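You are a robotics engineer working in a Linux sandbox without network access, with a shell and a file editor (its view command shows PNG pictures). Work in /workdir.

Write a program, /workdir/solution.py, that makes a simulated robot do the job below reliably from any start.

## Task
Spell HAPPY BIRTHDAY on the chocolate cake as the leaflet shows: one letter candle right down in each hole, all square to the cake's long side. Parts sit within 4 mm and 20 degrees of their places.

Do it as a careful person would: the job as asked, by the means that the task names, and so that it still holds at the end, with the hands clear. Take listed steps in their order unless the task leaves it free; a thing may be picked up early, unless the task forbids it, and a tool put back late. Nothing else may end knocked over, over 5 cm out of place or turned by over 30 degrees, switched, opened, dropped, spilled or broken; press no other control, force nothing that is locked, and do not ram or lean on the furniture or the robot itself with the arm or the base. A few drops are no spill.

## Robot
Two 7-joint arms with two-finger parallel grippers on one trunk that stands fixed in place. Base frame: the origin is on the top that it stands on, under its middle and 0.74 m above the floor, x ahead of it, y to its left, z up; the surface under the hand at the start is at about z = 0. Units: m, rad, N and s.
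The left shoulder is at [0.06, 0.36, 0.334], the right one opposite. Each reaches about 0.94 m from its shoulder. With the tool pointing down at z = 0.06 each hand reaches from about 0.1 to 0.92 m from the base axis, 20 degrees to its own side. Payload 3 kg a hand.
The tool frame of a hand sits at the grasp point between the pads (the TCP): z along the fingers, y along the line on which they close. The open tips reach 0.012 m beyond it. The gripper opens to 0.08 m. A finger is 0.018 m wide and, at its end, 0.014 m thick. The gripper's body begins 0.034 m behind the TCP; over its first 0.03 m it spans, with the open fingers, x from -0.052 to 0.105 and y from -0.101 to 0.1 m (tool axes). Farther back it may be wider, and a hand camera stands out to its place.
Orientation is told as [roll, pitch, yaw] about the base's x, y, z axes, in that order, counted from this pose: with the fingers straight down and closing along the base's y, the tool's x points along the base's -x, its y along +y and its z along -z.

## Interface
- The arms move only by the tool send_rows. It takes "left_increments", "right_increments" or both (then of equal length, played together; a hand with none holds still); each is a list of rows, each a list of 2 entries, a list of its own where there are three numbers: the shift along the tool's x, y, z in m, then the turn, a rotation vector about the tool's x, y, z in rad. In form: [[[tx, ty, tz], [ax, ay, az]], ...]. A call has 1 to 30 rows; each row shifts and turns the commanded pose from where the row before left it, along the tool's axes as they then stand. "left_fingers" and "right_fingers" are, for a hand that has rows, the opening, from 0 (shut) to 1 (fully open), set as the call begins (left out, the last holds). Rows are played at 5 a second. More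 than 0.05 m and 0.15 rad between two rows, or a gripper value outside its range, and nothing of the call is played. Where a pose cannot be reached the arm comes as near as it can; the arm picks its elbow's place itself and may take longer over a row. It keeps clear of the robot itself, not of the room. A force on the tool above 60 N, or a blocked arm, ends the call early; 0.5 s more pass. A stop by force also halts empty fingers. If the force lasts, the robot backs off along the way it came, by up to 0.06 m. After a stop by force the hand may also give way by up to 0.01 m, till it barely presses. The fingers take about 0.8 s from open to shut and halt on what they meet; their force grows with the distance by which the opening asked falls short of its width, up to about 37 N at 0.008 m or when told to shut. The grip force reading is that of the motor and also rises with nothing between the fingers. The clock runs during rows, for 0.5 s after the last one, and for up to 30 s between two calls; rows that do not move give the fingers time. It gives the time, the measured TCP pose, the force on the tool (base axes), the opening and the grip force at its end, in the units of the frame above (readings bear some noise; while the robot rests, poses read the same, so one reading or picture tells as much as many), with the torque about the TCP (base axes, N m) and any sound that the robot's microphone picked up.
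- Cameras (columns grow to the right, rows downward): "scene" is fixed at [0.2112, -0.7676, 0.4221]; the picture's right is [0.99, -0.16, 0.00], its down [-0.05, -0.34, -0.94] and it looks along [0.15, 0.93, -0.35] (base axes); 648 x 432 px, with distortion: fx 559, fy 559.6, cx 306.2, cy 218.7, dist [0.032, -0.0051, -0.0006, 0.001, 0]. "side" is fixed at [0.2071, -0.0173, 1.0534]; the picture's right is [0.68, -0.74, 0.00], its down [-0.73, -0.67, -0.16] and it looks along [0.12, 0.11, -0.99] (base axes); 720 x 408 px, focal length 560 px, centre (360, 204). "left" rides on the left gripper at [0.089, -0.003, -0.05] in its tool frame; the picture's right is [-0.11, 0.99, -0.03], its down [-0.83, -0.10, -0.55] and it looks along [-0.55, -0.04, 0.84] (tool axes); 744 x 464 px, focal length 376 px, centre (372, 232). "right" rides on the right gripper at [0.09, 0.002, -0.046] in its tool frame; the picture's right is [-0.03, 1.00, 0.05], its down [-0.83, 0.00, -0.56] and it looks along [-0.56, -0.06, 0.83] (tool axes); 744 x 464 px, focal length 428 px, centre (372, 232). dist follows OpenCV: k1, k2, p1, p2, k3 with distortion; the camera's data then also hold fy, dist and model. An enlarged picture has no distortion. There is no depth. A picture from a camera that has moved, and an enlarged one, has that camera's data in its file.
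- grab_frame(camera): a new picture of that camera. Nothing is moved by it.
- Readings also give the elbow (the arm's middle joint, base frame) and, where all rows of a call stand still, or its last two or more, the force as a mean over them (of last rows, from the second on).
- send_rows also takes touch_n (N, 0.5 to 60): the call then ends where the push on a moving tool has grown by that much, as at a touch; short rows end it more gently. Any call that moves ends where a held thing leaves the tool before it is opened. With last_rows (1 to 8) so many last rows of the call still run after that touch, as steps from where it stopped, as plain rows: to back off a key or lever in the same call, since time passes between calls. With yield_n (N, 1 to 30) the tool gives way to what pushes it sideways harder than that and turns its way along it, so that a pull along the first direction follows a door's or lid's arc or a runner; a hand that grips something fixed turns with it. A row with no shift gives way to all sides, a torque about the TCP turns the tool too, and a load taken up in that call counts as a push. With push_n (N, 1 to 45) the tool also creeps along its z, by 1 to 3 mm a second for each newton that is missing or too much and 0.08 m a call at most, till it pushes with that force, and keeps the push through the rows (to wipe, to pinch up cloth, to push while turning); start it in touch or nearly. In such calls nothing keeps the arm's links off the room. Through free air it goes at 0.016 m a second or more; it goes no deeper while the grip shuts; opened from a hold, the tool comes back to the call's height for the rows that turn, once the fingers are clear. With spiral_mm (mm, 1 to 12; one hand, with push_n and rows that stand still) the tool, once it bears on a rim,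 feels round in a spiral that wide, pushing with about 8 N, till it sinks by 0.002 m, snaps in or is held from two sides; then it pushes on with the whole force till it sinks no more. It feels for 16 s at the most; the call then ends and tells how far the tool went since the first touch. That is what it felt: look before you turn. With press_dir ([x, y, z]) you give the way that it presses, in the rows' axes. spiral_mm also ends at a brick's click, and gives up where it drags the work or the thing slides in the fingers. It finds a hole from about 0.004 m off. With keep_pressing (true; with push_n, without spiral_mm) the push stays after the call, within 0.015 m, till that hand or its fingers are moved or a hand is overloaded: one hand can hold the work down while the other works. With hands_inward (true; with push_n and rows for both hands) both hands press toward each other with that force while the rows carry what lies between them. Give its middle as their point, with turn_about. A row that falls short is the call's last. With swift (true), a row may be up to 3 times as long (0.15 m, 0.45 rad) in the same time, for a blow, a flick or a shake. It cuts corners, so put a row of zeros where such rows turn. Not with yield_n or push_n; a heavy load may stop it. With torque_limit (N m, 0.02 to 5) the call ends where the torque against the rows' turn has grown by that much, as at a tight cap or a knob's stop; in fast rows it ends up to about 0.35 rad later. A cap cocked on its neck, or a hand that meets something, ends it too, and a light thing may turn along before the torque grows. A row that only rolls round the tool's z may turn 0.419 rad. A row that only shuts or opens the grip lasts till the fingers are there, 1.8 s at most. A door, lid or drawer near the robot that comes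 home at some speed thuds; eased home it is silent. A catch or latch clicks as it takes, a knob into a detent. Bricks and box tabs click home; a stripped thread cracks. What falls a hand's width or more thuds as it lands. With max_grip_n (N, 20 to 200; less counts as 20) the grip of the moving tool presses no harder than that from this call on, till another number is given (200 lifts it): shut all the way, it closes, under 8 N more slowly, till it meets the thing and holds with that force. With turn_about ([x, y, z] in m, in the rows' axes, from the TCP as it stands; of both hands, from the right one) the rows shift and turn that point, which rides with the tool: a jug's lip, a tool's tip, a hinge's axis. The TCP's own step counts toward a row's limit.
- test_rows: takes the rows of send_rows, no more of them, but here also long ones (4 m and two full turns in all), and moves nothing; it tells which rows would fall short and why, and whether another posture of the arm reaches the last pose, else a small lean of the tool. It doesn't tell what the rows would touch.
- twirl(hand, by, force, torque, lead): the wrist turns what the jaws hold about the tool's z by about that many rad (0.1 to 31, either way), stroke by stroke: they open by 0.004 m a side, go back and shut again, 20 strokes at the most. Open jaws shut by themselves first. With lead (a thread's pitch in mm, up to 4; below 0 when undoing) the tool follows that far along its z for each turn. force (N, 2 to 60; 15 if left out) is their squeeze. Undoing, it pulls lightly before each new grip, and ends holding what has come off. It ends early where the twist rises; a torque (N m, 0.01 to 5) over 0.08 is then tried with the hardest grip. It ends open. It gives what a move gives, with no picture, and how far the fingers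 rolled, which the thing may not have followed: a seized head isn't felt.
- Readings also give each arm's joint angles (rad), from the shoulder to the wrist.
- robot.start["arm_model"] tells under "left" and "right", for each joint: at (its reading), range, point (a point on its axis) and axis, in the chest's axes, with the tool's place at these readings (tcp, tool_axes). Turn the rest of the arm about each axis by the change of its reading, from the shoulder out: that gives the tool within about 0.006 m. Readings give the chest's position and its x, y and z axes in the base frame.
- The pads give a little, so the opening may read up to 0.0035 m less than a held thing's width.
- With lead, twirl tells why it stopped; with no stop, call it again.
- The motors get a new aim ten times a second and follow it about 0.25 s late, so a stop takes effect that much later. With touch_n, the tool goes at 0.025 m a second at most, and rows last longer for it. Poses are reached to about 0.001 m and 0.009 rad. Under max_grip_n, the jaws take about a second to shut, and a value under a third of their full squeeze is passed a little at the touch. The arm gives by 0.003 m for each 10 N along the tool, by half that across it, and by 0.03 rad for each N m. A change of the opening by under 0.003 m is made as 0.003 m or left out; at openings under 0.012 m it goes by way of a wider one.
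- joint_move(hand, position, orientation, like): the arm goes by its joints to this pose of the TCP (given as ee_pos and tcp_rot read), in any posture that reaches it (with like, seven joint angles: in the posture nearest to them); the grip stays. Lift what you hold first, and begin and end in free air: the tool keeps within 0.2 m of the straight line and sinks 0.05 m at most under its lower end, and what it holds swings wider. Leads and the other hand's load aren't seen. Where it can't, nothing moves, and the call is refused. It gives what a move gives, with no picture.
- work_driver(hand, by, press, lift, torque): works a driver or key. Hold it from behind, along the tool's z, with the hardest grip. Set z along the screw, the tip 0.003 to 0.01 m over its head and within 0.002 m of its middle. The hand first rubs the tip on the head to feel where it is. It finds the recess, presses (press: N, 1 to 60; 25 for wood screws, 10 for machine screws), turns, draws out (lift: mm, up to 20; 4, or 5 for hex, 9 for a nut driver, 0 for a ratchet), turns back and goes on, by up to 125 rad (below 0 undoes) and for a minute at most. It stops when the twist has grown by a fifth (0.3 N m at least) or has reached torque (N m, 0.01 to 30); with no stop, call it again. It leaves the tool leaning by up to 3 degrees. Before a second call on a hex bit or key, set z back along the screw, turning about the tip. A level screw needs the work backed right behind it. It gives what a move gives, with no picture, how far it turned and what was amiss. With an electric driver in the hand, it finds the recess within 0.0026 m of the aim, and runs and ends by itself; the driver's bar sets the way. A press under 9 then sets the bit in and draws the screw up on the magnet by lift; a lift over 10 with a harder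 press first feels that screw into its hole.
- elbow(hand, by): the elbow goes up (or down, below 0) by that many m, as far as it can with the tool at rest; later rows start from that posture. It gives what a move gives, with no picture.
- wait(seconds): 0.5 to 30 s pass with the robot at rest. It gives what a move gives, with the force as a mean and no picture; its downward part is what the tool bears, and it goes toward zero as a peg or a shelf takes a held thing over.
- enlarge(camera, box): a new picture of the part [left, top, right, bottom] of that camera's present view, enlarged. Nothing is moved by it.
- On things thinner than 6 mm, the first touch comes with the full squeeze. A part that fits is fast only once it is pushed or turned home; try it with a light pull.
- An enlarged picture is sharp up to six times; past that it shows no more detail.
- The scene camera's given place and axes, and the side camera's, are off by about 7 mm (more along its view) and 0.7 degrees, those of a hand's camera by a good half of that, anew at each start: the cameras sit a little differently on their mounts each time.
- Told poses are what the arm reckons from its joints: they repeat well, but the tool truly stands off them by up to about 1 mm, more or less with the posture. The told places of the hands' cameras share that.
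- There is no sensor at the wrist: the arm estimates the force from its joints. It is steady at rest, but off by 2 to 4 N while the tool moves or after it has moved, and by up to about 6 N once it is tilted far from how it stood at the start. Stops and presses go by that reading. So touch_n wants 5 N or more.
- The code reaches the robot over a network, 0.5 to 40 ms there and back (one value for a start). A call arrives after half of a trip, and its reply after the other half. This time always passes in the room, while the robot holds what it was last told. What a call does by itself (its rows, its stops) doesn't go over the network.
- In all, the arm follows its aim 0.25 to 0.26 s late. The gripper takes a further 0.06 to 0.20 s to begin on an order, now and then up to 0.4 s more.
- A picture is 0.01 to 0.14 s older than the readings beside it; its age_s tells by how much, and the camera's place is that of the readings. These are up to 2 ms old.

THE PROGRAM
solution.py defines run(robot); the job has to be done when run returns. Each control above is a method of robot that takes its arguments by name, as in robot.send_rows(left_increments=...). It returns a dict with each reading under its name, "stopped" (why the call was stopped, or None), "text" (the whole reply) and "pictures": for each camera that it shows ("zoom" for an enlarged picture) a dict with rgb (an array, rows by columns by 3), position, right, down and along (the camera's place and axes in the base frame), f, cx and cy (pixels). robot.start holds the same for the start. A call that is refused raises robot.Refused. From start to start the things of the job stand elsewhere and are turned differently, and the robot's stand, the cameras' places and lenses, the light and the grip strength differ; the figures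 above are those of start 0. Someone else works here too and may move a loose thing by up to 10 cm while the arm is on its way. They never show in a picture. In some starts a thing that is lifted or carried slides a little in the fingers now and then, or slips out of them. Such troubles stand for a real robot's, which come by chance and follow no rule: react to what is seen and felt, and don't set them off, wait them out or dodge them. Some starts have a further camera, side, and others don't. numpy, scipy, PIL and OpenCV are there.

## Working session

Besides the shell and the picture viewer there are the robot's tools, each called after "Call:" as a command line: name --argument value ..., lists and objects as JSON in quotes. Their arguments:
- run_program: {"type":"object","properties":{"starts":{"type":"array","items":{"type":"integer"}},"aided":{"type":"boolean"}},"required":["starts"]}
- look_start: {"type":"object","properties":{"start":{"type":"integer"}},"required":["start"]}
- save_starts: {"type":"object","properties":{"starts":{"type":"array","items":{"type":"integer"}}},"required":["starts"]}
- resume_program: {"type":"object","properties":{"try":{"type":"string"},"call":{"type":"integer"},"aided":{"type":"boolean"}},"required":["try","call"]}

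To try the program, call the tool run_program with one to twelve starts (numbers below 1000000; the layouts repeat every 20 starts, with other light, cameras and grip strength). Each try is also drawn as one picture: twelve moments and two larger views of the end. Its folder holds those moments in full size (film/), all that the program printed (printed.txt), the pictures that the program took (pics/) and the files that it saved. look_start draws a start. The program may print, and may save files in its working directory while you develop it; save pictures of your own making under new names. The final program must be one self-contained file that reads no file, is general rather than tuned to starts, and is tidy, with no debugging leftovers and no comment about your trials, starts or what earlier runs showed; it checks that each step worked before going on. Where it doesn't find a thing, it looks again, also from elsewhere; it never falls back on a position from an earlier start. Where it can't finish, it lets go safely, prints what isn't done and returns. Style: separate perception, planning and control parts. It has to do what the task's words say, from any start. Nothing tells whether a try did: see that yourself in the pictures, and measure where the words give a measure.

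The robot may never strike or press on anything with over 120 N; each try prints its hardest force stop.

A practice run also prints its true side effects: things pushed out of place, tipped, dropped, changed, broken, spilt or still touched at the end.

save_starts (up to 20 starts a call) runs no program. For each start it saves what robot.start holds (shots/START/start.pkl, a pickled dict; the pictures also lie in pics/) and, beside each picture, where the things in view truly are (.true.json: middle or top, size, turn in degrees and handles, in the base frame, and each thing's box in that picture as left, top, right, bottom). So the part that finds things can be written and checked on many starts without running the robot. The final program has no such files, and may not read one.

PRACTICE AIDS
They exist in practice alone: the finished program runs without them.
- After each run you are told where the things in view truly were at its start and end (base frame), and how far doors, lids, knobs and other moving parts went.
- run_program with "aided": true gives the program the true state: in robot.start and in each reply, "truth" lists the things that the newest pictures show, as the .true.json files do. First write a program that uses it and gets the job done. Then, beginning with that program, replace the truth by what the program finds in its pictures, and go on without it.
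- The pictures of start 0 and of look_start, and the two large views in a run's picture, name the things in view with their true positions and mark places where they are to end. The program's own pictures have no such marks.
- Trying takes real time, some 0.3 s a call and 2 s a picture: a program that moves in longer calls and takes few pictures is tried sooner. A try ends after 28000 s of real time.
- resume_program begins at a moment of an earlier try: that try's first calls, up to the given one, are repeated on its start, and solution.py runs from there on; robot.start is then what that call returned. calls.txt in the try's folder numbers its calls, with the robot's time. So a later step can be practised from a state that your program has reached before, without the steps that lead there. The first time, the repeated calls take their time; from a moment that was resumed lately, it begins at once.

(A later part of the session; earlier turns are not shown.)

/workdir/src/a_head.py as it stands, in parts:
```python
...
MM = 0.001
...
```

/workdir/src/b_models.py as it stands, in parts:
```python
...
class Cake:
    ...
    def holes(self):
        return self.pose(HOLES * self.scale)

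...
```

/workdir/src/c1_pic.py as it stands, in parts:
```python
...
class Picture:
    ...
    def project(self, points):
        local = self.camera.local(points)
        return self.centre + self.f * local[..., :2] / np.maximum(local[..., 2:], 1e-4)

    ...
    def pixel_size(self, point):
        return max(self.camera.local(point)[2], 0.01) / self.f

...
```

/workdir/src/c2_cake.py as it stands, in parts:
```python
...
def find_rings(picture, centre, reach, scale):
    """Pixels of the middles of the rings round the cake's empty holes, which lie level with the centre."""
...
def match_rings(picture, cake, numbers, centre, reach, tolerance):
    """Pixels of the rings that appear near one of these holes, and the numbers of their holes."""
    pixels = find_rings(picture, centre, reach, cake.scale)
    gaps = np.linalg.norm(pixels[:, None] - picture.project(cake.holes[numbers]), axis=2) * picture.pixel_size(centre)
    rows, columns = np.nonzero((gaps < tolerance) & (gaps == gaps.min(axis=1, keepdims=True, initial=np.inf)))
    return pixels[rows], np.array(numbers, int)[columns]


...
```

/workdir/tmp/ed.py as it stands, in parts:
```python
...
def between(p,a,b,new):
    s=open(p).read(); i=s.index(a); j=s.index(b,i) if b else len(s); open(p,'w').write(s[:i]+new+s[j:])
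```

```bash
cd /workdir; cat src/g_job.py
```

```text
# ======================================================================================
# The job
# ======================================================================================

GRIP_FORCE = 20
ATTEMPTS, PATIENCE = 8, 24      # how many attempts a letter gets, and how many setbacks the whole job takes
FLAT_STATIONS, STEEP_STATIONS = ((32, 0.26), (36, 0.3), (40, 0.26)), ((88, 0.22), (84, 0.28))
CANDLE_STATIONS = ((58, 0.3), (58, 0.4), (45, 0.5))


class Job:
    def __init__(self, robot):
        self.rig = Rig(robot)
        self.eyes = Eyes(self.rig)
        self.scene = Scene()
        self.planner = Planner(self.rig, self.eyes, self.scene)
        self.load = None
        self.trim = {hand: Pose() for hand in HANDS}    # how the rings last set each camera right
        self.calibrated = self.up_to_date = self.clear = False
        self.surveys = self.setbacks = 0

    # ----- getting about

    def holds(self, hand):
        return bool(self.load) and self.load.hand == hand

    def travel(self, hand, posture):
        for _ in range(6):
            path = self.planner.route(hand, posture, self.load)
            if path is None:
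                break
            if self.rig.follow(hand, path):
                return
        raise Refusal(f"the {hand} arm found no clear way")

    def rest(self, hand):
        if np.linalg.norm(self.rig.tool(hand).p - self.rig.chain[hand].pose(REST).p) > 0.01:
            try:
                self.travel(hand, REST)
            except Refusal:
                for each in (OTHER[hand], hand):
                    self.travel(each, REST)

    def go_alone(self, hand, posture):
        self.rest(OTHER[hand])
        self.travel(hand, posture)

    def get_clear(self):
        """Opens the fingers that hold nothing, and draws both hands up into free air."""
        rig = self.rig
        for hand in sorted(HANDS, key=lambda each: -rig.aim[each].p[2]):
            if not self.holds(hand) and not IDLE_OPENING - MM < rig.width(hand) < 0.06:
                rig.fingers(hand, IDLE_OPENING)
            way = next((way for way in self.planner.ways_up(hand) if rig.can_reach(hand, *way)), None)
            if way:
                rig.line(hand, *way, speed=0.04)
        self.clear = True

    def look(self, hand, at=None):
        return self.eyes.look(hand, self.scene.backgrounds if self.scene.stands else (), at)

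    def look_from(self, views, at=None):
        pictures = []
        for hand, posture in views:
            self.go_alone(hand, posture)
            pictures.append(self.look(hand, at))
        if len(pictures) < 2:
            raise OutOfView("too few views were within reach")
        return pictures

    def look_around(self, points):
        """Close pictures of these points, from three sides."""
        free = [hand for hand in HANDS if not self.holds(hand)]
        for hands in (free, HANDS):
            views = self.planner.views_around(hands, points.mean(0), 3, CANDLE_STATIONS, self.setbacks)
            if len(views) == 3:
                break
        return self.look_from(views, points)

    def look_at_hole(self, hand, hole, also):
        """A picture of the hole and these points, with its camera set right by the rings that it shows."""
        scene, cake = self.scene, self.scene.cake
        target = cake.holes[hole]
        picture = self.look(hand, np.vstack([around(target, 0.03), also]))
        covers = scene.things() + [self.carried().box(2 * MM)]
        expected = [number for number in scene.empty_holes if np.linalg.norm(cake.holes[number] - target) < 0.07
                    and picture.sees(cake.holes[number] + 1.3 * RING_RIM, covers).all()]
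        tolerance = MM + 0.016 * np.linalg.norm(picture.camera.p - target)
        pixels, numbers = match_rings(picture, cake, scene.empty_holes, target, 0.08, tolerance)
        if len(numbers):
            self.trim[hand] = registration(picture, cake.holes[numbers], pixels, target)
        return picture.remounted(self.trim[hand]), len(numbers), len(expected)

    # ----- taking stock

    def take_stock(self):
        """Finds the cake, the leaflet, the stands and the candles that are still to be set."""
        scene, attempt = self.scene, self.surveys
        self.surveys += 1
        overviews = self.look_from([(hand, q) for hand in HANDS for q in self.planner.overviews(hand, attempt)])
        overviews = self.survey_cake(overviews, attempt)
        covers = [scene.leaflet, scene.cake.box()]
        scene.stands, wood = find_stands(overviews, scene.cake, covers)
        if not scene.on_cake:
            scene.wood, scene.chocolate = wood, chocolate_tint(overviews, scene.cake)
        self.survey_candles(covers)
        for letter in self.missing_letters():
            self.survey_fallen(letter, overviews)
        self.up_to_date = True

    def fit_cake(self, pictures, cake, tolerance):
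        """Fits the cake, and at first the cameras' mounts too; gives the pictures with their cameras put right."""
        cake, shifts = adjust_cake(pictures, cake, self.scene.empty_holes, tolerance, not self.calibrated)
        self.scene.move_cake(cake)
        for hand in HANDS:
            self.eyes.correction[hand] = self.eyes.correction[hand] @ shifts[hand]
        return [picture.remounted(shifts[picture.hand]) for picture in pictures]

    def survey_cake(self, overviews, attempt):
        scene = self.scene
        centre, scales = WORK_CENTRE, np.arange(0.86, 1.13, 0.02)
        if self.calibrated:
            centre, scales = np.array([*WORK_CENTRE[:2], scene.cake.pose.p[2]]), [scene.cake.scale]
        score, cake = max((find_cake(picture, centre, scales, scene.empty_holes) for picture in overviews), key=first)
        if score < 1.3:
            raise Surprise("the cake was not found")
        overviews = self.fit_cake(overviews, cake, 14 * MM)
        self.survey_leaflet(overviews)
        if not self.calibrated:
            views = [view for hand, stations in product(HANDS[::-1], (FLAT_STATIONS, STEEP_STATIONS))
                     for view in self.planner.views_around([hand], cake.pose.p, 2, stations, attempt)]
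            overviews = self.fit_cake(overviews + self.look_from(views), scene.cake, 9 * MM)[:len(overviews)]
            self.survey_leaflet(overviews)
            self.calibrated = True
        return overviews

    def survey_leaflet(self, overviews):
        leaflet = find_leaflet(stereo_points(overviews), self.scene.cake)
        if not leaflet:
            raise Surprise("the leaflet was not found")
        self.scene.leaflet = leaflet

    def missing_letters(self):
        known = [*self.scene.off_cake, *self.scene.on_cake.values()] + ([self.load.candle] if self.load else [])
        return list((Counter(GREETING) - Counter(candle.letter for candle in known)).elements())

    def survey_candles(self, covers):
        scene, scale, sightings = self.scene, self.scene.cake.scale, []
        for stand in scene.stands:
            pictures = self.look_around(stand.pose(np.array(list(product((-1, 1), repeat=3))) * stand.half) + 0.03 * Z)
            sightings += [(*spot, pictures) for spot in find_spots(pictures, stand, scale, scene.wood, covers)]
        scene.off_cake = []
        scene.off_cake = read_spots(sightings, self.missing_letters(), scene.colours, scale, scene.backgrounds, covers)
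        if len(scene.off_cake) == len(GREETING):
            scene.colours = {candle.letter: candle.colour for candle in scene.off_cake}

    def survey_fallen(self, letter, overviews):
        scene = self.scene
        for place in find_patches(overviews, scene, letter):
            candle = Candle(Shape(letter, scene.cake.scale), Pose(place), np.array(scene.colours[letter]))
            with suppress(OutOfView):
                fit = locate_fallen(candle, self.look_around(around(place, 0.06)), scene.backgrounds, scene.things() + scene.supports())
                if fit.support > 0.5:
                    scene.off_cake.append(replace(candle, pose=fit.pose))
                    return

    # ----- taking a candle

    def fetch(self, hole):
        """Takes a candle for this hole."""
        rig, scene, load = self.rig, self.scene, self.planner.picking(hole)
        hand, candle = load.hand, load.candle
        self.go_alone(hand, load.source.posture)
        top = rig.aim[hand]
        if abs(rig.width(hand) - load.opening) > 3 * MM:
            rig.fingers(hand, load.opening)
        if not rig.can_reach(hand, load.source.bottom.shifted(LIFT * Z), load.source.bottom):
            raise Setback(f"the {hand} arm can't get down to the {candle.letter}")
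        for height, care in ((LIFT, {}), (0, {"touch_n": 9})):
            picture = self.look(hand, around(candle.middle, 0.04))
            fit = confirm_place(candle, picture, scene.backgrounds, scene.things(candle))
            if fit.support < 0.4:
                scene.remove(candle)
                raise Surprise(f"the {candle.letter} is no longer where it was")
            candle.pose = fit.pose
            rig.line(hand, load.tool_for(straightened(candle)).shifted(height * Z), **care)
        self.close_on(load)
        scene.remove(candle)
        rig.line(hand, rig.aim[hand].shifted(LIFT * Z), speed=0.025)
        rig.line(hand, top)

    def close_on(self, load):
        self.rig.fingers(load.hand, 0, max_grip_n=GRIP_FORCE)
        if abs(self.rig.width(load.hand) - load.width + MM) > min(3 * MM, load.width / 2):
            self.rig.fingers(load.hand, load.opening)
            raise Setback(f"the fingers didn't close on the {load.candle.letter}")
        self.load = load

    def hand_over(self, hole):
        """Passes a candle that is held by its spike to the other hand, which takes it by its faces."""
        rig, giver = self.rig, self.load.hand
        offering, waiting, taken = self.planner.handover(self.load, hole)
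        self.go_alone(giver, offering)
        self.travel(taken.hand, waiting)
        rig.fingers(taken.hand, taken.opening)
        back = rig.aim[taken.hand]
        try:
            rig.line(taken.hand, taken.tool_for(self.carried().pose), touch_n=9)
            self.close_on(taken)
            rig.fingers(giver, IDLE_OPENING)
        finally:
            rig.line(taken.hand, back, speed=0.04)

    def has_lost_load(self):
        return bool(self.load) and self.rig.width(self.load.hand) < self.load.width / 3

    def carried(self):
        if self.has_lost_load():
            raise Surprise(f"the {self.load.candle.letter} has slipped out")
        return replace(self.load.candle, pose=self.rig.tool(self.load.hand) @ self.load.held)

    def let_go(self):
        load, self.load = self.load, None
        self.rig.fingers(load.hand, load.opening)

    # ----- setting it

    def check_slide(self, hole):
        """Sees, with the holding hand's camera, whether the candle has slid down and the cake is still in place."""
        load, tool, candle = self.load, self.rig.tool(self.load.hand), self.carried()
        picture, rings, expected = self.look_at_hole(load.hand, hole, around([candle.pose.p, candle.middle], 0.04))
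        if rings < expected / 2 - 1:
            raise Surprise("the cake is no longer where it was")
        fit = locate_held(candle, tool, [picture], self.scene.backgrounds, self.scene.things(), (0, 22 * MM), 0)
        slide = candle.pose.p[2] - fit.pose.p[2]
        if fit.support + fit.spike_support[0] > 0.8 and slide > 4 * MM:
            load.held = tool.inv() @ candle.pose.shifted(-slide * Z)

    def measure_load(self, placing):
        """Measures how the hovering candle sits in the fingers. The free hand takes further views while it's unclear."""
        load, tool, candle = self.load, self.rig.tool(self.load.hand), self.carried()
        region = around([candle.pose.p, candle.middle], 0.035)
        sights, telling = [self.look_at_hole(load.hand, placing.hole, region)], []
        for extra in range(4):
            if extra:
                self.travel(OTHER[load.hand], self.planner.watch_posture(load, placing, telling))
            sights.append(self.look_at_hole(OTHER[load.hand], placing.hole, region))
            pictures = [picture for picture, rings, _ in sights if rings or picture.hand == load.hand]
            if sum(3 * rings - expected for _, rings, expected in sights) <= 0:
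                if extra:
                    raise Surprise("the cake is no longer where it was")
                continue
            for slide, pivot in ((6 * MM, 0.2), (14 * MM, 1.0)):
                fit = locate_held(candle, tool, pictures, self.scene.backgrounds, self.scene.things(), (slide, slide), pivot)
                if is_pinned_down(fit, pictures):
                    load.held = tool.inv() @ fit.pose
                    return
            telling = [picture for picture, support in zip(pictures, fit.spike_support) if support > 0.6]
        raise Setback(f"the spike of the {candle.letter} doesn't show clearly")

    def line_up(self, placing):
        """Brings the candle to hang upright beside its hole."""
        load = self.load
        for _ in range(3):
            self.rig.line(load.hand, load.tool_for(placing.hover), touch_n=7)
            self.measure_load(placing)
            turned = self.carried().pose.angle_to(placing.hover)
            if turned > np.radians(10):
                raise Setback(f"the {load.candle.letter} has turned in the fingers")
            if turned < np.radians(4):
                return

    def insert(self, placing):
        """Leads the spike along its row, across to its hole, and down."""
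        rig, load, seat = self.rig, self.load, placing.seat
        hand, depth, row = load.hand, CAKE_DEPTH * self.scene.cake.scale, self.scene.cake.pose.R[:, 0]
        way = [placing.hover.shifted(row * (row @ (seat.p - placing.hover.p))), seat.shifted((depth + 8 * MM) * Z)]
        if not rig.can_reach(hand, *map(load.tool_for, way + [seat.shifted(RELEASE_HEIGHT * Z)])):
            raise Setback(f"the {hand} arm can't get down to the hole")
        rig.line(hand, *map(load.tool_for, way), speed=0.04)

        def lower(height, speed, touch):
            place = seat.p + height * Z - rig.tool(hand).R @ load.held.p
            rig.line(hand, Pose(place, rig.aim[hand].R), speed=speed, touch_n=touch)

        try:
            lower(depth + 2.5 * MM, 0.015, 6)
            lower(depth - 6 * MM, 0.006, 6)
            if has_keeled_over(self.carried(), rig.tool(hand), self.look(OTHER[hand], around(way[1].p, 0.035))):
                raise Setback(f"the {load.candle.letter} missed its hole")
            lower(RELEASE_HEIGHT, 0.015, 8)
        except Setback:     # a candle that is well down, or has slipped right over its hole, is left to the inspection
            if not self.has_lost_load() and self.carried().pose.p[2] > seat.p[2] + 0.6 * depth:
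                raise

    def plant(self, hole):
        """Sets the carried candle in its hole, or in a spare one if it has to be gripped anew."""
        rig, load, hand = self.rig, self.load, self.load.hand
        placing = self.planner.planting(load, hole)
        self.go_alone(hand, placing.posture)
        top, placing.posture = rig.aim[hand], rig.joints(hand)
        self.travel(OTHER[hand], self.planner.watch_posture(load, placing, ()))
        self.check_slide(placing.hole)
        self.line_up(placing)
        self.insert(placing)
        self.scene.on_cake[placing.hole] = candle = replace(load.candle, pose=placing.seat)
        self.let_go()
        rig.line(hand, rig.aim[hand].shifted((top.p[2] - rig.aim[hand].p[2]) * Z))
        self.inspect(placing.hole, [self.look(each, around(candle.middle, 0.045)).remounted(self.trim[each]) for each in HANDS])

    def inspect(self, hole, pictures):
        """Sees how the candle in this hole sits; where that isn't right, it takes a closer look."""
        scene, candle = self.scene, self.scene.on_cake[hole]
        scene.done.discard(hole)
        for closer in (False, True):
            if closer:
                pictures = self.look_around(around(candle.middle, 0.05))
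            fit = locate_seated(candle, pictures, scene.backgrounds, scene.things(candle))
            if fit.support > 0.5 and abs(fit.pose.p[2] - candle.pose.p[2]) < 2.5 * MM and fit.pose.angle_to(candle.pose) < np.radians(12):
                if scene.cake.reads_right(hole, candle):
                    scene.done.add(hole)
                return
        if fit.support < 0.4:
            scene.remove(candle)
            raise Surprise(f"the {candle.letter} isn't in its hole")
        candle.pose = fit.pose

    def put_back(self):
        """Returns a candle that can't be set to where it stood; one that had fallen goes to a place with more room."""
        load = self.load if self.load.source and self.load.candle.upright else self.planner.laying(self.load)
        bottom = load.tool_for(straightened(load.candle))
        self.go_alone(load.hand, load.source.posture)
        self.rig.line(load.hand, bottom.shifted(LIFT * Z), touch_n=7)
        try:
            self.rig.line(load.hand, bottom.shifted(MM * Z), speed=0.015, touch_n=7)
        finally:
            self.let_go()
            self.clear = self.up_to_date = False

    # ----- the whole

    def attempt(self, step, *arguments):
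        """Takes a step with the hands in free air, and notes what a setback leaves to be put right."""
        try:
            if not self.clear:
                self.get_clear()
            step(*arguments)
            return True
        except Setback as setback:
            print(f"Setback: {setback}")
            self.setbacks += 1
            self.clear = False
            self.up_to_date &= not (self.has_lost_load() or isinstance(setback, Surprise))
            if self.has_lost_load():
                self.load = None
            return False

    def transfer(self, hole):
        if not self.up_to_date:
            self.take_stock()
        if not self.load:
            self.fetch(hole)
        wanted = self.load.candle.letter == GREETING[hole]
        if wanted and self.load.by_spike:
            self.hand_over(hole)
        if wanted and self.load.candle.upright:
            self.plant(hole)
        else:
            self.put_back()

    def set_letter(self, hole):
        self.planner.tried.clear()
        for count in range(ATTEMPTS):
            if hole in self.scene.done or self.setbacks >= PATIENCE:
                break
            self.up_to_date &= count != ATTEMPTS // 2
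            self.attempt(self.transfer, hole)
        for _ in range(3):
            if self.load:
                self.attempt(self.put_back)

    def review(self):
        pictures = self.look_around(around(self.scene.cake.holes + 0.02 * Z, 0.03))
        for hole in sorted(self.scene.done):
            self.inspect(hole, pictures)

    def run(self):
        holes = range(len(GREETING))
        for _ in range(2):
            for hole in holes:
                self.set_letter(hole)
            if self.scene.done and self.attempt(self.review) and len(self.scene.done) == len(holes):
                break
        for hand, _ in product(HANDS, range(2)):
            self.attempt(self.rest, hand)
        undone = [f"{GREETING[hole]} (place {hole + 1})" for hole in holes if hole not in self.scene.done]
        print("Not set: " + ", ".join(undone) if undone else "HAPPY BIRTHDAY stands on the cake.")


def run(robot):
    Job(robot).run()
```

```bash
cd /workdir; cat src/c2_cake.py; cat tmp/c1.py; python tmp/c1.py 031_start208
```

```text
# ======================================================================================
# Perception: the cake, the cameras' mounts and the leaflet
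# ======================================================================================

def find_rings(picture, centre, reach, scale):
    """Pixels of the middles of the rings round the cake's empty holes, which lie level with the centre."""
    size = picture.pixel_size(centre)
    step = np.clip(0.6 * size, 0.4 * MM, 0.8 * MM)
    grid = level_grid(centre, reach, step)
    top = blurred(picture.sample(blurred(picture.rgb[..., 1], 0.5 * step / size), grid), 1)
    radius = np.linalg.norm(level_grid(np.zeros(3), 7.6 * MM, step), axis=-1)
    bounds = np.repeat([RING_INNER, RING_OUTER], 2) * scale + np.tile([-0.2, 0.2], 2) * MM
    marks = [np.interp(radius, bounds, [0, 1, 1, icing]) for icing in (0.2, 0.65)]      # matt, and with glare
    score = np.max([cv2.matchTemplate(top, blurred(mark, np.hypot(1, 0.7 * size / step)), cv2.TM_CCOEFF_NORMED)
                    for mark in marks], axis=0)
    found = []
    for row, column in peaks(score[1:-1, 1:-1], 0.8, 15)[:60] + 1:
        near = score[row - 1:row + 2, column - 1:column + 2]
        offset = [0.5 * (a - c) / min(a - 2 * b + c, -1e-6) for a, b, c in (near[1], near[:, 1])]
        point = grid[row + len(radius) // 2, column + len(radius) // 2] + step * np.clip([*offset, 0], -1, 1)
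        if picture.shows(point + RING_RIM).all():
            found.append(picture.project(point))
    return np.reshape(found, (-1, 2))


def match_rings(picture, cake, numbers, centre, reach, tolerance):
    """Pixels of the rings that appear near one of these holes, and the numbers of their holes."""
    pixels = find_rings(picture, centre, reach, cake.scale)
    gaps = np.linalg.norm(pixels[:, None] - picture.project(cake.holes[numbers]), axis=2) * picture.pixel_size(centre)
    rows, columns = np.nonzero((gaps < tolerance) & (gaps == gaps.min(axis=1, keepdims=True, initial=np.inf)))
    return pixels[rows], np.array(numbers, int)[columns]


def find_cake(picture, centre, scales, empty):
    """The cake that best explains the rings and the piped border in a picture, with a score up to 2."""
    step, reach = MM, 0.32
    rings = picture.on_level(find_rings(picture, centre, reach, np.mean(scales)), centre[2])
    if not len(rings):
        return 0.0, None
    grid = level_grid(centre, reach, step)
    light = np.where(picture.shows(grid), np.log(blurred(picture.sample(picture.rgb[..., 1], grid), 1.5) + 8), np.nan)

    def flat(points):
        return points[..., 0] + 1j * points[..., 1]

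    def light_at(places):
        cells = np.rint((places - flat(grid[0, 0])) / step)
        return light[cells.imag.astype(int).clip(0, len(grid) - 1), cells.real.astype(int).clip(0, len(grid) - 1)]

    holes, rings = flat(HOLES[empty]), flat(rings)
    headings = np.outer(scales, np.exp(1j * np.radians(np.arange(360)))).ravel()
    best = (0.0, None)
    for ring, hole in product(rings[:5], holes):
        origins = ring - headings * hole
        gaps = np.abs((origins[:, None] + headings[:, None] * holes)[..., None] - rings).min(2)
        score = np.exp(-0.5 * (gaps / (3 * MM)) ** 2).mean(1)
        border, inside = (light_at(origins[:, None] + headings[:, None] * flat(line)) for line in (BORDER, INSIDE_BORDER))
        score += np.nan_to_num(np.tanh((border - inside) / 0.5)).mean(1)
        k = score.argmax()
        if score[k] > best[0]:
            pose = Pose([origins[k].real, origins[k].imag, centre[2]], turn(Z * np.angle(headings[k])))
            best = (score[k], Cake(pose, abs(headings[k])))
    return best


def adjust_cake(pictures, cake, empty, tolerance, calibrate):
    """Fits the cake to the rings. Calibrating also fits its height, its scale and a shift of each camera on its mount."""
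    seen = [(picture, *match_rings(picture, cake, empty, cake.pose.p, 0.14, tolerance)) for picture in pictures]
    spread = np.r_[0.02, 0.02, 0.02, np.r_[0.02, 0.1, np.tile([0.005] * 3 + [0.01] * 3, 2)] * calibrate]

    def unpack(x):
        x = x * spread
        moved = Cake(cake.pose.nudged([x[0], x[1], x[3], 0, 0, x[2]]), cake.scale + x[4])
        return moved, {hand: Pose().nudged(twist) for hand, twist in zip(HANDS, x[5:].reshape(2, 6))}

    def errors(x):
        moved, shifts = unpack(x)
        gaps = np.concatenate([(picture.remounted(shifts[picture.hand]).project(moved.holes[numbers]) - pixels).ravel()
                               * picture.pixel_size(cake.pose.p) / (0.5 * MM) for picture, pixels, numbers in seen])
        return np.r_[gaps / (1 + (gaps / 4) ** 2) ** 0.25, x]

    return unpack(least_squares(errors, np.zeros(len(spread))).x)


def registration(picture, points, pixels, target):
    """The shift of the picture's camera that makes the points fall on the pixels, best of all near the target."""
    spread = 0.05 * MM + 0.003 * np.linalg.norm(points - target, axis=1, keepdims=True)

    def errors(twist):
        gaps = (picture.remounted(Pose().nudged(twist)).project(points) - pixels) * picture.pixel_size(target)
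        return np.r_[(gaps / spread).ravel(), twist[:3] / MM, twist[3:] / 0.003]

    return Pose().nudged(least_squares(errors, np.zeros(6), x_scale=MM).x)


def stereo_points(pictures):
    """Points in space from the features that pairs of pictures share."""
    sift, matcher = cv2.SIFT_create(2500, contrastThreshold=0.02), cv2.BFMatcher()
    features = []
    for picture in pictures:
        keys, descriptors = sift.detectAndCompute(cv2.cvtColor(picture.rgb, cv2.COLOR_RGB2GRAY), None)
        if len(keys) > 10:
            features.append((picture.camera.p, picture.rays([key.pt for key in keys]), descriptors))
    points = [np.zeros((0, 3))]
    for (eye_a, rays_a, marks_a), (eye_b, rays_b, marks_b) in combinations(features, 2):
        pairs = [(m.queryIdx, m.trainIdx) for m, n in matcher.knnMatch(marks_a, marks_b, 2) if m.distance < 0.75 * n.distance]
        a, b = (rays[index] for rays, index in zip((rays_a, rays_b), np.reshape(pairs, (-1, 2)).astype(int).T))
        cosine, along_a, along_b = np.sum(a * b, 1), a @ (eye_b - eye_a), b @ (eye_a - eye_b)
        spread = np.maximum(1 - cosine ** 2, 1e-9)
        on_a = eye_a + a * ((along_a + cosine * along_b) / spread)[:, None]
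        on_b = eye_b + b * ((along_b + cosine * along_a) / spread)[:, None]
        points.append(((on_a + on_b) / 2)[(np.linalg.norm(on_a - on_b, axis=1) < 5 * MM) & (spread > 0.02)])
    return np.vstack(points)


def find_leaflet(points, cake):
    """A box round the leaflet, a leaning sheet that stands on the table; None if it isn't among the points."""
    heights = points[:, 2] - cake.table_height
    points = points[(heights > 0.03) & (heights < 0.32) & (cake.box().distance(points) > 0.02)]
    high = points[points[:, 2] > cake.pose.p[2] + 0.02]
    if len(high) < 30:
        return None
    triples = high[np.random.default_rng(0).integers(len(high), size=(300, 3))]
    normals = unit(np.cross(triples[:, 1] - triples[:, 0], triples[:, 2] - triples[:, 0]))
    near = np.abs(normals @ points.T - np.sum(normals * triples[:, 0], 1, keepdims=True)) < 4 * MM
    sheet = points[near[(near.sum(1) * (np.abs(np.abs(normals[:, 2]) - 0.55) < 0.3)).argmax()]]
    if len(sheet) < 60:
        return None
    normal = np.linalg.svd(sheet - sheet.mean(0), full_matrices=False)[2][2]
    normal *= np.sign(normal[2])
    across = unit(np.cross(Z, normal))
    upward = np.cross(normal, across)
    foot = sheet.mean(0) - upward * (sheet.mean(0)[2] - cake.table_height) / upward[2]
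    frame = Pose(foot, np.c_[across, upward, normal])
    left, right = np.percentile(frame.local(sheet)[:, 0], [0.5, 99.5])
    width, length = LEAFLET_SIZE
    return Box.between(frame, [min(left, right - width), 0, -0.02], [max(right, left + width), length, 2 * MM])


exec(open('/workdir/tmp/ld.py').read()); srcall()
import json,os
def calpics(run):
    out=[]
    for f in sorted(glob.glob(f'/workdir/runs/{run}/pics/*.png'),key=lambda f:int(os.path.basename(f).split('_')[0])):
        if '/000_' in f: continue
        if 'zoom' in f or len(out)==14: break
        j=json.load(open(f[:-3]+'json')); out.append(Picture(cv2.imread(f)[...,::-1].copy(),told_camera(j),j['f'],np.array([j['cx'],j['cy']])-0.5,f.split('_')[-1][:-4]))
    return out
def report(pics,cake,tol=14*MM):
    o=[]
    for p in pics:
        px,n=match_rings(p,cake,list(range(13)),cake.pose.p,0.14,tol); e=(p.project(cake.holes[n])-px)*p.pixel_size(cake.pose.p)*1000
        o.append(f'{p.hand[0]}{len(n)}:{np.linalg.norm(e.mean(0)) if len(n) else 0:.1f}')
    return ' '.join(o)
def calib(run,verbose=False):
    pics=calpics(run); E=list(range(13))
    s,cake=max((find_cake(p,WORK_CENTRE,np.arange(0.86,1.13,0.02),E) for p in pics[:6]),key=first)
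    for n,tol in ((6,14),(14,9)):
        if verbose: print(report(pics,cake,25*MM))
        cake,sh=adjust_cake(pics[:n],cake,E,tol*MM,True); pics=[p.remounted(sh[p.hand]) for p in pics]
    return run+' '+report(pics,cake)
if __name__=='__main__': print(calib(sys.argv[1],True))
l12:7.0 l13:2.2 l13:9.5 r13:0.2 r12:1.0 r13:3.4 r13:12.5 r12:10.7 r11:6.1 r13:3.5 l2:16.6 l13:16.5 l11:9.0 l13:5.0
l12:2.6 l13:3.2 l13:2.2 r13:0.3 r12:0.3 r13:0.6 r13:7.8 r13:2.6 r11:8.7 r13:1.7 l5:10.8 l13:7.5 l11:18.8 l13:2.4
031_start208 l11:3.9 l13:4.7 l13:1.1 r13:0.7 r12:0.6 r13:0.7 r13:0.9 r13:0.9 r11:1.5 r13:0.1 l1:12.1 l11:3.9 l6:9.7 l12:3.3
```

```bash
cd /workdir; cat src/c1_pic.py src/f_control.py; cat tmp/ld.py
```

```text
# ======================================================================================
# Perception: pictures
# ======================================================================================

@dataclass
class Picture:
    rgb: np.ndarray
    camera: Pose
    f: float
    centre: np.ndarray
    hand: str = ""
    blinds: list = field(default_factory=list)      # boxes around the parts of the robot in view
    cast: tuple = (0.0, 0.0)                        # the shift of its colours

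    def remounted(self, shift):
        return replace(self, camera=self.camera @ shift)

    def project(self, points):
        local = self.camera.local(points)
        return self.centre + self.f * local[..., :2] / np.maximum(local[..., 2:], 1e-4)

    def rays(self, pixels):
        flat = (np.asarray(pixels, float) - self.centre) / self.f
        return unit(np.concatenate([flat, np.ones_like(flat[..., :1])], -1) @ self.camera.R.T)

    def on_level(self, pixels, height):
        rays = self.rays(pixels)
        return self.camera.p + rays * (height - self.camera.p[2]) / np.minimum(rays[..., 2:], -1e-3)

    def pixel_size(self, point):
        return max(self.camera.local(point)[2], 0.01) / self.f

    def shows(self, points, border=2):
        pixels = self.project(points)
        inside = ((pixels > border) & (pixels < np.array(self.rgb.shape[1::-1]) - 1 - border)).all(axis=-1)
        return inside & ~hidden(self.camera.p, points, self.blinds)

    def sees(self, points, covers):
        return self.shows(points) & ~hidden(self.camera.p, points, covers)

    def sample(self, image, points):
        """The image's values where a two-dimensional array of points appears."""
        return resample(image, self.project(points))


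def resample(image, pixels):
    pixels = np.clip(pixels, -1e4, 1e4).astype(np.float32)
    return cv2.remap(image, pixels[..., 0], pixels[..., 1], cv2.INTER_LINEAR, borderMode=cv2.BORDER_REPLICATE)


def told_camera(shot):
    axes = np.c_[shot["right"], shot["down"], shot["along"]]
    return Pose(shot["position"], Rotation.from_matrix(axes).as_matrix())


def level_grid(centre, reach, step):
    """Points on a level square around the centre; columns run along x, rows along y."""
    ticks = np.arange(-round(reach / step), round(reach / step) + 1) * step
    return np.stack([*np.meshgrid(ticks, ticks), np.zeros((len(ticks), len(ticks)))], -1) + centre


def blurred(image, sigma):
    image = image.astype(np.float32)
    return cv2.GaussianBlur(image, (0, 0), sigma) if sigma > 0.3 else image


def peaks(score, least, spacing):
    """Local maxima as (row, column), the highest first."""
    top = cv2.dilate(score, np.ones((spacing, spacing), np.uint8))
    found = np.argwhere((score >= top) & (score > least))
    return found[np.argsort(-score[tuple(found.T)])]


# ======================================================================================
# Control
# ======================================================================================

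class Rig:
    """The two arms: their readings and their moves."""

    def __init__(self, robot):
        self.robot, self.reading = robot, robot.start
        chest = Pose(self.reading["chest position"])
        self.chain = {hand: Chain(robot.start["arm_model"][hand], chest) for hand in HANDS}
        self.aim = {hand: self.tool(hand) for hand in HANDS}        # the commanded poses, which rows add to

    def tool(self, hand):
        R = Rotation.from_euler("xyz", self.reading[hand + "_tcp_rot"]).as_matrix() @ TOOL_DOWN
        return Pose(self.reading[hand + "_ee_pos"], R)

    def joints(self, hand):
        return np.array(self.reading[hand + "_joint angles"])

    def width(self, hand):
        return self.reading[hand + "_width"]

    def order(self, control, hand, goal, arguments):
        """Gives an order that should bring the tool to the goal, and checks that it did."""
        try:
            self.reading = control(**arguments)
        except self.robot.Refused as refusal:
            raise Refusal(f"the {hand} arm refused a move: {refusal}")
        tool = self.tool(hand)
        if self.reading["stopped"] or np.linalg.norm(goal.p - tool.p) > 4 * MM or goal.angle_to(tool) > 0.04:
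            self.aim[hand] = tool
            raise Setback(f"the {hand} arm fell short: {self.reading['stopped'] or 'out of reach'}")
        self.aim[hand] = goal

    def rows_through(self, hand, goals, speed):
        rows = []
        for start, goal in zip([self.aim[hand], *goals], goals):
            shift, rotation = goal.p - start.p, rotvec_of(start.R.T @ goal.R)
            count = np.ceil(max(5 * np.linalg.norm(shift) / speed, np.linalg.norm(rotation) / 0.06))
            count = int(np.clip(count, 1, 30 // len(goals)))
            rows += [[((start.R @ turn(rotation * k / count)).T @ shift / count).tolist(), (rotation / count).tolist()]
                     for k in range(count)]
        return {hand + "_increments": rows}

    def can_reach(self, hand, *goals):
        return "every row is in reach" in self.robot.test_rows(**self.rows_through(hand, goals, 0.06))["text"]

    def line(self, hand, *goals, speed=0.08, **options):
        self.order(self.robot.send_rows, hand, goals[-1], {**self.rows_through(hand, goals, speed), **options})

    def fingers(self, hand, opening, **options):
        rest = {hand + "_increments": [[[0, 0, 0], [0, 0, 0]]] * 4, hand + "_fingers": opening / 0.08}
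        self.order(self.robot.send_rows, hand, self.aim[hand], {**rest, **options})

    def hop(self, hand, posture, halvings=1):
        """A short move by the joints. If the robot refuses it, it is made in halves, and then in a straight line."""
        goal = self.chain[hand].pose(posture)
        angles = Rotation.from_matrix(goal.R @ TOOL_DOWN).as_euler("xyz")
        try:
            self.order(self.robot.joint_move, hand, goal,
                       dict(hand=hand, position=goal.p.tolist(), orientation=angles.tolist(), like=posture.tolist()))
        except Refusal:
            if halvings:
                for stage in ((self.joints(hand) + posture) / 2, posture):
                    self.hop(hand, stage, halvings - 1)
            elif self.can_reach(hand, goal):
                self.line(hand, goal)
            else:
                raise

    def follow(self, hand, path):
        """Goes along a path of postures in short hops; gives up, with False, where the arm strays from it."""
        stages = []
        for a, b in zip(path, path[1:]):
            hops = int(np.abs((b - a) * [1, 1, 1, 1, 0.6, 0.8, 0.4]).max() / 0.7) + 1
            stages += list(np.linspace(a, b, hops + 1)[1:])
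        for posture in stages:
            self.hop(hand, posture)
            if posture is not stages[-1] and np.abs(self.joints(hand) - posture).max() > 0.3:
                return False
        return True


class Eyes:
    """The two hand cameras."""

    def __init__(self, rig):
        self.rig = rig
        self.lens = {hand: rig.robot.start["pictures"][hand] for hand in HANDS}
        self.told_mount = {hand: rig.tool(hand).inv() @ told_camera(self.lens[hand]) for hand in HANDS}
        self.correction = {hand: Pose() for hand in HANDS}
        self.fixed_cameras = [Box(Pose(shot["position"]), np.full(3, 0.04))
                              for name, shot in rig.robot.start["pictures"].items() if name not in HANDS]

    def mount(self, hand):
        return self.told_mount[hand] @ self.correction[hand]

    def preview(self, hand, tool, opening):
        """The geometry of the picture that the camera would take with the tool at this pose."""
        lens = self.lens[hand]
        return Picture(lens["rgb"], tool @ self.mount(hand), lens["f"], np.array([lens["cx"], lens["cy"]]) - 0.5, hand,
                       hand_boxes(tool, opening, self.mount(hand))[:-2])

    def look(self, hand, backgrounds=(), at=None):
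        """A new picture, enlarged to just hold the given points."""
        rig, other = self.rig, OTHER[hand]
        whole = self.preview(hand, rig.tool(hand), rig.width(hand))
        size = np.array(whole.rgb.shape[1::-1])
        pixels = np.array([(0, 0), size]) if at is None else whole.project(at).clip(0, size)
        half = size * max((np.ptp(pixels, axis=0) / size).max(), 1 / 6) / 2
        if half[0] > 0.45 * size[0]:
            shot = rig.robot.grab_frame(camera=hand)["pictures"][hand]
        else:
            middle = np.clip((pixels.min(0) + pixels.max(0)) / 2, half, size - half)
            shot = rig.robot.enlarge(camera=hand, box=np.r_[middle - half, middle + half].tolist())["pictures"]["zoom"]
        return Picture(shot["rgb"], told_camera(shot) @ self.correction[hand], shot["f"],
                       np.array([shot["cx"], shot["cy"]]) - 0.5, hand,
                       whole.blinds + hand_boxes(rig.tool(other), rig.width(other), self.mount(other)),
                       colour_cast(shot["rgb"], [GREY, *backgrounds]))


import pickle,glob,cv2,numpy as np,sys,time
sys.path.insert(0,'/workdir/tmp')
from kin0 import things,start
np.set_printoptions(suppress=True,linewidth=170,precision=4)
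def load(path):
    L=pickle.load(open(path+'/log.pkl','rb'))
    for e in L: e['pic']['rgb']=cv2.imdecode(e['pic']['rgb'],1)
    return L
SETS={0:'/workdir/runs/005_start0',**{i:f'/workdir/runs/006_start{i}' for i in(4,7,8,9,10,12,16,18)}}
def mont(ims,cols,sc=1,out='/workdir/tmp/m.png'):
    h,w=ims[0].shape[:2]
    ims=[cv2.resize(i if i.ndim==3 else np.dstack([i]*3),(int(w*sc),int(h*sc)),interpolation=cv2.INTER_AREA) for i in ims]
    while len(ims)%cols: ims.append(ims[0]*0)
    cv2.imwrite(out,np.vstack([np.hstack(ims[r:r+cols]) for r in range(0,len(ims),cols)])[...,::-1])
def src(*fs):
    for f in fs: exec(compile(open(glob.glob(f'/workdir/src/{f}*.py')[0]).read(),f,'exec'),globals())
def toolof(e,h=None):
    r=e['reading'];h=h or e['hand']
    return Pose(r[h+'_ee_pos'],Rotation.from_euler('xyz',r[h+'_tcp_rot']).as_matrix()@TOOL_DOWN)
def picof(e,fix=None):
    p=e['pic']; c=told_camera(p)
    return Picture(p['rgb'],c@fix if fix else c,p['f'],np.array([p['cx'],p['cy']])-0.5,e['hand'])
def overlay(pic,cand,pose=None,covers=(),size=200,reach=0.03,spike=False,at=None):
    pose=pose or cand.pose; c=replace(cand,pose=pose)
    v=CandleView(pic,c,[WOOD,CHOCOLATE] if 'PAL' not in globals() else PAL,list(covers),0.003)
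    u=pic.project(c.middle if at is None else at); k=size/(2*reach/pic.pixel_size(c.middle))
    M=np.array([[-k,0,size/2+k*u[0]],[0,-k,size/2+k*u[1]]]); im=cv2.warpAffine(pic.rgb,M,(size,size))
    for sp in [False]+[True]*spike:
        P,N,o,w=v.edges(pose,0.0015,sp)
        for q,oo,ww in zip(pic.project(P)@M[:,:2].T+M[:,2],o,w):
            cv2.circle(im,tuple(np.rint(q).astype(int).tolist()),0 if size<300 else 1,(0,255,0) if ww>0.5 and abs(oo)<max(0.0005,v.grain) else (255,255,255) if ww>0.5 else (0,0,255),-1)
    return im
def srcall():
    for f in sorted(glob.glob('/workdir/src/*.py')): exec(compile(open(f).read(),f,'exec'),globals())
_SH={}
def thaw(x):
    if isinstance(x,tuple) and len(x) and isinstance(x[0],str):
        if x[0]=='@jpg': return cv2.imdecode(x[1],1)
        if x[0]=='@shape':
            if x[1:] not in _SH: _SH[x[1:]]=Shape(*x[1:])
            return _SH[x[1:]]
        if x[0]=='@obj':
            o=object.__new__(globals()[x[1]]); o.__dict__.update(thaw(x[2])); return o
    if isinstance(x,(list,tuple)): return type(x)(thaw(v) for v in x)
    if isinstance(x,dict): return {k:thaw(v) for k,v in x.items()}
    return x
def D(pat): return thaw(pickle.load(open(sorted(glob.glob('/workdir/runs/'+pat+'*'))[0],'rb')))
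class FakeRobot:
    class Refused(Exception): pass
    def __init__(s,i): s.start=start(i)
def world(pat,i):
    "planner in the state of a setback dump"
    scene,ld,corr,reading,pics=D(pat); rig=Rig(FakeRobot(i)); eyes=Eyes(rig); eyes.correction=corr; rig.reading=reading
    return Planner(rig,eyes,scene),ld,pics
```

```bash
cd /workdir; cat > tmp/e1.py <<'EOF'
exec(open('/workdir/tmp/ed.py').read())
between('src/c2_cake.py','def match_rings','def find_cake','''def match_rings(picture, cake, numbers, centre, reach, tolerance):
    """Pixels of the rings round these holes, and the holes' numbers. Their pattern may appear off by the tolerance."""
    pixels = find_rings(picture, centre, reach, cake.scale)
    offsets = (pixels[:, None] - picture.project(cake.holes[numbers])) * picture.pixel_size(centre)
    shifts = sorted(offsets[np.linalg.norm(offsets, axis=2) < tolerance], key=np.linalg.norm)
    pairings = (np.linalg.norm(offsets - shift, axis=2) < 1.5 * MM + tolerance / 5 for shift in shifts)
    rows, columns = np.nonzero(max(pairings, key=np.sum, default=np.zeros((0, 0))))
    return pixels[rows], np.array(numbers, int)[columns]


''')
EOF
cat tmp/ed.py; cp -r src tmp/src_bak_b; python tmp/e1.py; sed -n 24,40p src/c2_cake.py; ls runs; cat tmp/devtail.py; grep -n "WORK_CENTRE\|^HOLES" src/*.py
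```

```text
import os; os.chdir('/workdir')
def sub(p,a,b,n=1):
    s=open(p).read(); assert a in s,(p,a); open(p,'w').write(s.replace(a,b,n))
def between(p,a,b,new):
    s=open(p).read(); i=s.index(a); j=s.index(b,i) if b else len(s); open(p,'w').write(s[:i]+new+s[j:])


def match_rings(picture, cake, numbers, centre, reach, tolerance):
    """Pixels of the rings round these holes, and the holes' numbers. Their pattern may appear off by the tolerance."""
    pixels = find_rings(picture, centre, reach, cake.scale)
    offsets = (pixels[:, None] - picture.project(cake.holes[numbers])) * picture.pixel_size(centre)
    shifts = sorted(offsets[np.linalg.norm(offsets, axis=2) < tolerance], key=np.linalg.norm)
    pairings = (np.linalg.norm(offsets - shift, axis=2) < 1.5 * MM + tolerance / 5 for shift in shifts)
    rows, columns = np.nonzero(max(pairings, key=np.sum, default=np.zeros((0, 0))))
    return pixels[rows], np.array(numbers, int)[columns]


def find_cake(picture, centre, scales, empty):
    """The cake that best explains the rings and the piped border in a picture, with a score up to 2."""
    step, reach = MM, 0.32
    rings = picture.on_level(find_rings(picture, centre, reach, np.mean(scales)), centre[2])
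    if not len(rings):
002_start7
003_start0
004_start0
005_start0
006_start10
006_start12
006_start16
006_start18
006_start4
006_start7
006_start8
006_start9
007_start0
008_start0
009_start0
010_start0
011_start0
012_start0
013_start0
014_start0
015_start0
017_start0
018_start1
018_start2
018_start3
018_start4
018_start5
018_start6
019_start2
020_start9
021_start10
021_start11
021_start12
021_start13
021_start14
021_start7
021_start8
021_start9
022_start10
023_start10
024_start10
025_start10
025_start12
025_start13
025_start15
025_start16
025_start17
025_start19
025_start7
025_start8
025_start9
026_start100
026_start101
026_start102
026_start103
026_start104
026_start105
026_start106
026_start115
026_start116
026_start117
026_start118
026_start119
027_start106
028_start0
029_start106
029_start120
030_start123
030_start131
031_start106
031_start123
031_start202
031_start207
031_start208
031_start209
031_start210
031_start211
031_start212
031_start213
031_start214
031_start218


import time, pickle, traceback, functools
np.set_printoptions(suppress=True, linewidth=200, precision=3)
LOG=open('log.txt','w'); T0=time.time(); JOB=[None]; TRUTH={}; NCALL=[0]; NDUMP=[0]
def log(*a): print('%4d %5.0f %4.0f/%4.0f'%(NCALL[0],JOB[0].rig.reading['t'] if JOB[0] else 0,time.process_time(),time.time()-T0),*a,file=LOG,flush=True)
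class Spy:
    def __init__(s,r): s._r=r; s.start=r.start; s.Refused=r.Refused
    def __getattr__(s,n):
        f=getattr(s._r,n)
        def g(**k):
            NCALL[0]+=1; r=f(**k); j=JOB[0]
            if r.get('truth'): TRUTH['now']=r['truth']
            snd=[l for l in r.get('text','').split('\n') if 'sound' in l or 'heard' in l]
            if snd or r.get('stopped'): log('   !!',n,r.get('stopped'),snd)
            if n=='joint_move':
                dq=np.abs(np.subtract(r[k['hand']+'_joint angles'],k['like'])).max()
                if dq>0.3: log('   stray',k['hand'],np.array(k['like']),r[k['hand']+'_joint angles'])
            if j and j.load and n in('send_rows','joint_move'):
                h=j.load.hand
                if k.get('hand')==h or h+'_increments' in k:
                    T=Pose(r[h+'_ee_pos'],Rotation.from_euler('xyz',r[h+'_tcp_rot']).as_matrix()@TOOL_DOWN)
                    ts=[t for t in r.get('truth',[]) if t['name'][:8]=='letter '+j.load.candle.letter.lower() and np.linalg.norm(t['centre']-T.p)<0.05]
                    if VERBOSE or 'touch_n' in k: log('     ',n[:5],T.p,r[h+'_width'],r[h+'_ft_force'],[((T.local(t['centre'])*1000).round(1),t['tilt']) for t in ts])
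            return r
        return g
def truth_err(c,pose):
    m=pose(Z*c.shape.length/2); ts=[t for t in TRUTH.get('now',[]) if t['name'][:8]=='letter '+c.letter.lower()]
    if not ts: return ''
    t=min(ts,key=lambda t:np.linalg.norm(t['centre']-m)); return f"true err {((m-t['centre'])*1000).round(1)} tilt {t['tilt']} yaw {t['yaw']}"
def freeze(x):
    if isinstance(x,np.ndarray) and x.ndim==3 and x.dtype==np.uint8: return ('@jpg',cv2.imencode('.jpg',x,[cv2.IMWRITE_JPEG_QUALITY,97,cv2.IMWRITE_JPEG_SAMPLING_FACTOR,cv2.IMWRITE_JPEG_SAMPLING_FACTOR_444])[1])
    if isinstance(x,Shape): return ('@shape',x.letter,x.scale)
    if isinstance(x,(list,tuple)): return type(x)(freeze(v) for v in x)
    if isinstance(x,dict): return {k:freeze(v) for k,v in x.items()}
    if type(x).__name__ in('Pose','Box','Picture','Candle','Cake','Scene','Load','Fit','Descent','Placing'): return ('@obj',type(x).__name__,freeze(x.__dict__))
    return x
def dump(name,args):
    f=f'd{NCALL[0]:04d}_{name}.pkl'; pickle.dump(freeze(args),open(f,'wb')); return f
def wrap(owner,name,after):
    f=owner[name] if isinstance(owner,dict) else getattr(owner,name)
    @functools.wraps(f)
    def g(*a,**k):
        r=f(*a,**k); after(r,*a); return r
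    if isinstance(owner,dict): owner[name]=g
    else: setattr(owner,name,g)
def fitlog(name):
    def after(r,c,*a):
        o=c.pose.inv()@r.pose
        log(' ',name,c.letter,'sup %.2f'%r.support,np.round(r.spike_support,2),'tip',(o.p*1000).round(1),'mid',((o(c.shape.middle)-c.shape.middle)*1000).round(1),'rot',np.degrees(rotvec_of(o.R)).round(1),truth_err(c,r.pose)); dump(name,(c,*a))
    return after
G=globals()
wrap(G,'confirm_place',fitlog('confirm')); wrap(G,'locate_seated',fitlog('seated')); wrap(G,'locate_held',fitlog('locate_held'))
wrap(G,'locate_fallen',fitlog('fallen')); wrap(G,'find_patches',lambda r,*a:(log('  patches',a[2],r),dump('patches',a)))
wrap(Planner,'handover',lambda r,*a:log('HANDOVER',r[0],r[1],r[2].held.R[2],r[2].held.R[0])); wrap(Planner,'laying',lambda r,*a:log('LAY',r.candle.middle,r.source.cost))
wrap(G,'find_cake',lambda r,*a:log('  find_cake %.2f'%r[0],r[1] and r[1].pose.p))
wrap(G,'adjust_cake',lambda r,*a:log('  cake',r[0].pose.p*1000,np.degrees(rotvec_of(r[0].pose.R))[2].round(1),round(r[0].scale,4),[(s.p*1000).round(1) for s in r[1].values()]))
wrap(G,'find_leaflet',lambda r,*a:log('  leaflet',r and (r.pose.p,r.half)))
wrap(G,'find_stands',lambda r,*a:(log('  stands',[(b.pose.p,b.half) for b in r[0]],r[1]),dump('find_stands',a)))
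wrap(G,'read_spots',lambda r,*a:(log('  candles',len(r),'of',len(a[1]),' '.join(f'{c.letter}{(c.pose.p[:2]*1000).round()}' for c in r)),dump('read_spots',([(t,c,[id(p) for p in P]) for t,c,P in a[0]],{id(p):p for s in a[0] for p in s[2]},*a[1:],JOB[0].scene))))
wrap(Planner,'picking',lambda r,p,hole:log('PICK',hole,GREETING[hole],r.hand,r.candle.pose.p,'w %.0f'%(r.width*1000),'tilt',np.degrees(angle_between(r.held.R[:,2],-Z)).round(),round(r.source.cost,2),r.source.posture))
wrap(Planner,'watch_posture',lambda r,p,load,pl,*a:log('  hole',pl.hole,pl.own_view,'top',pl.posture,'watch',r,(p.rig.chain[OTHER[load.hand]].pose(r)(p.eyes.mount(OTHER[load.hand]).p)-pl.hover.p)@p.scene.cake.pose.R))
wrap(Job,'look_at_hole',lambda r,j,h,*a:log('    rings',h,r[1],'of',r[2],(j.trim[h].p*1000).round(1),(rotvec_of(j.trim[h].R)*1000).round(1)))
wrap(G,'has_keeled_over',lambda r,*a:r and dump('keel',a))
wrap(Planner,'views_around',lambda r,p,h,t,*a:log('  views',[(h,(p.rig.chain[h].pose(q)(p.eyes.mount(h).p)-t).round(2)) for h,q in r]))
_init=Setback.__init__
def _sb(s,*a): _init(s,*a); log('SETBACK',type(s).__name__,*a,[JOB[0].rig.joints(h) for h in HANDS]); dump('setback',(JOB[0].scene,JOB[0].load,JOB[0].eyes.correction,{k:v for k,v in JOB[0].rig.reading.items() if k!='pictures'},LAST[-2:]))
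Setback.__init__=_sb
LAST=[]
wrap(Eyes,'look',lambda r,*a:(LAST.append(r),len(LAST)>2 and LAST.pop(0)))
VERBOSE=True
DROPS={}
def _drop(r,j,hole):
    where=DROPS.pop(hole,None)
    if where and j.load.candle.upright:
        h=j.load.hand; rg=np.random.default_rng()
        if where=='cake': j.go_alone(h,j.planner.planting(j.load,hole).posture)
        j.rig.line(h,j.rig.aim[h]@Pose(R=turn([rg.choice([-1,1])*rg.uniform(0.03,0.2),rg.normal(0,0.05),0])))
        j.rig.fingers(h,0.03); j.rig.fingers(h,0); j.carried()
wrap(Job,'fetch',_drop)
def run(robot):
    JOB[0]=Job(Spy(robot))
    try: JOB[0].run()
    except Exception: log(traceback.format_exc()); raise
    finally: dump('end',JOB[0].scene); log('END')
src/b_models.py:6:WORK_CENTRE = np.array([0.35, 0, 0.065])    # the middle of the table in front of the robot, at a cake's height
src/b_models.py:9:HOLES = np.array([(30 * (k - 2), 32, 0) for k in range(5)] + [(30 * (k - 3.5), -32, 0) for k in range(8)]) * MM
src/c4_stand.py:30:    return level_grid(WORK_CENTRE * (X + Y), 0.63, step)[:, round(0.3 / step):-round(0.24 / step)]
src/e_choose.py:147:        top = self.scene.cake.pose.p[2] if self.scene.cake else WORK_CENTRE[2]
src/e_choose.py:366:        for place, heading in product(scene.ground(WORK_CENTRE + shift_grid((0.1, 0.5, 0), 0.05)), range(0, 360, 45)):
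src/g_job.py:121:        centre, scales = WORK_CENTRE, np.arange(0.86, 1.13, 0.02)
src/g_job.py:123:            centre, scales = np.array([*WORK_CENTRE[:2], scene.cake.pose.p[2]]), [scene.cake.scale]
```

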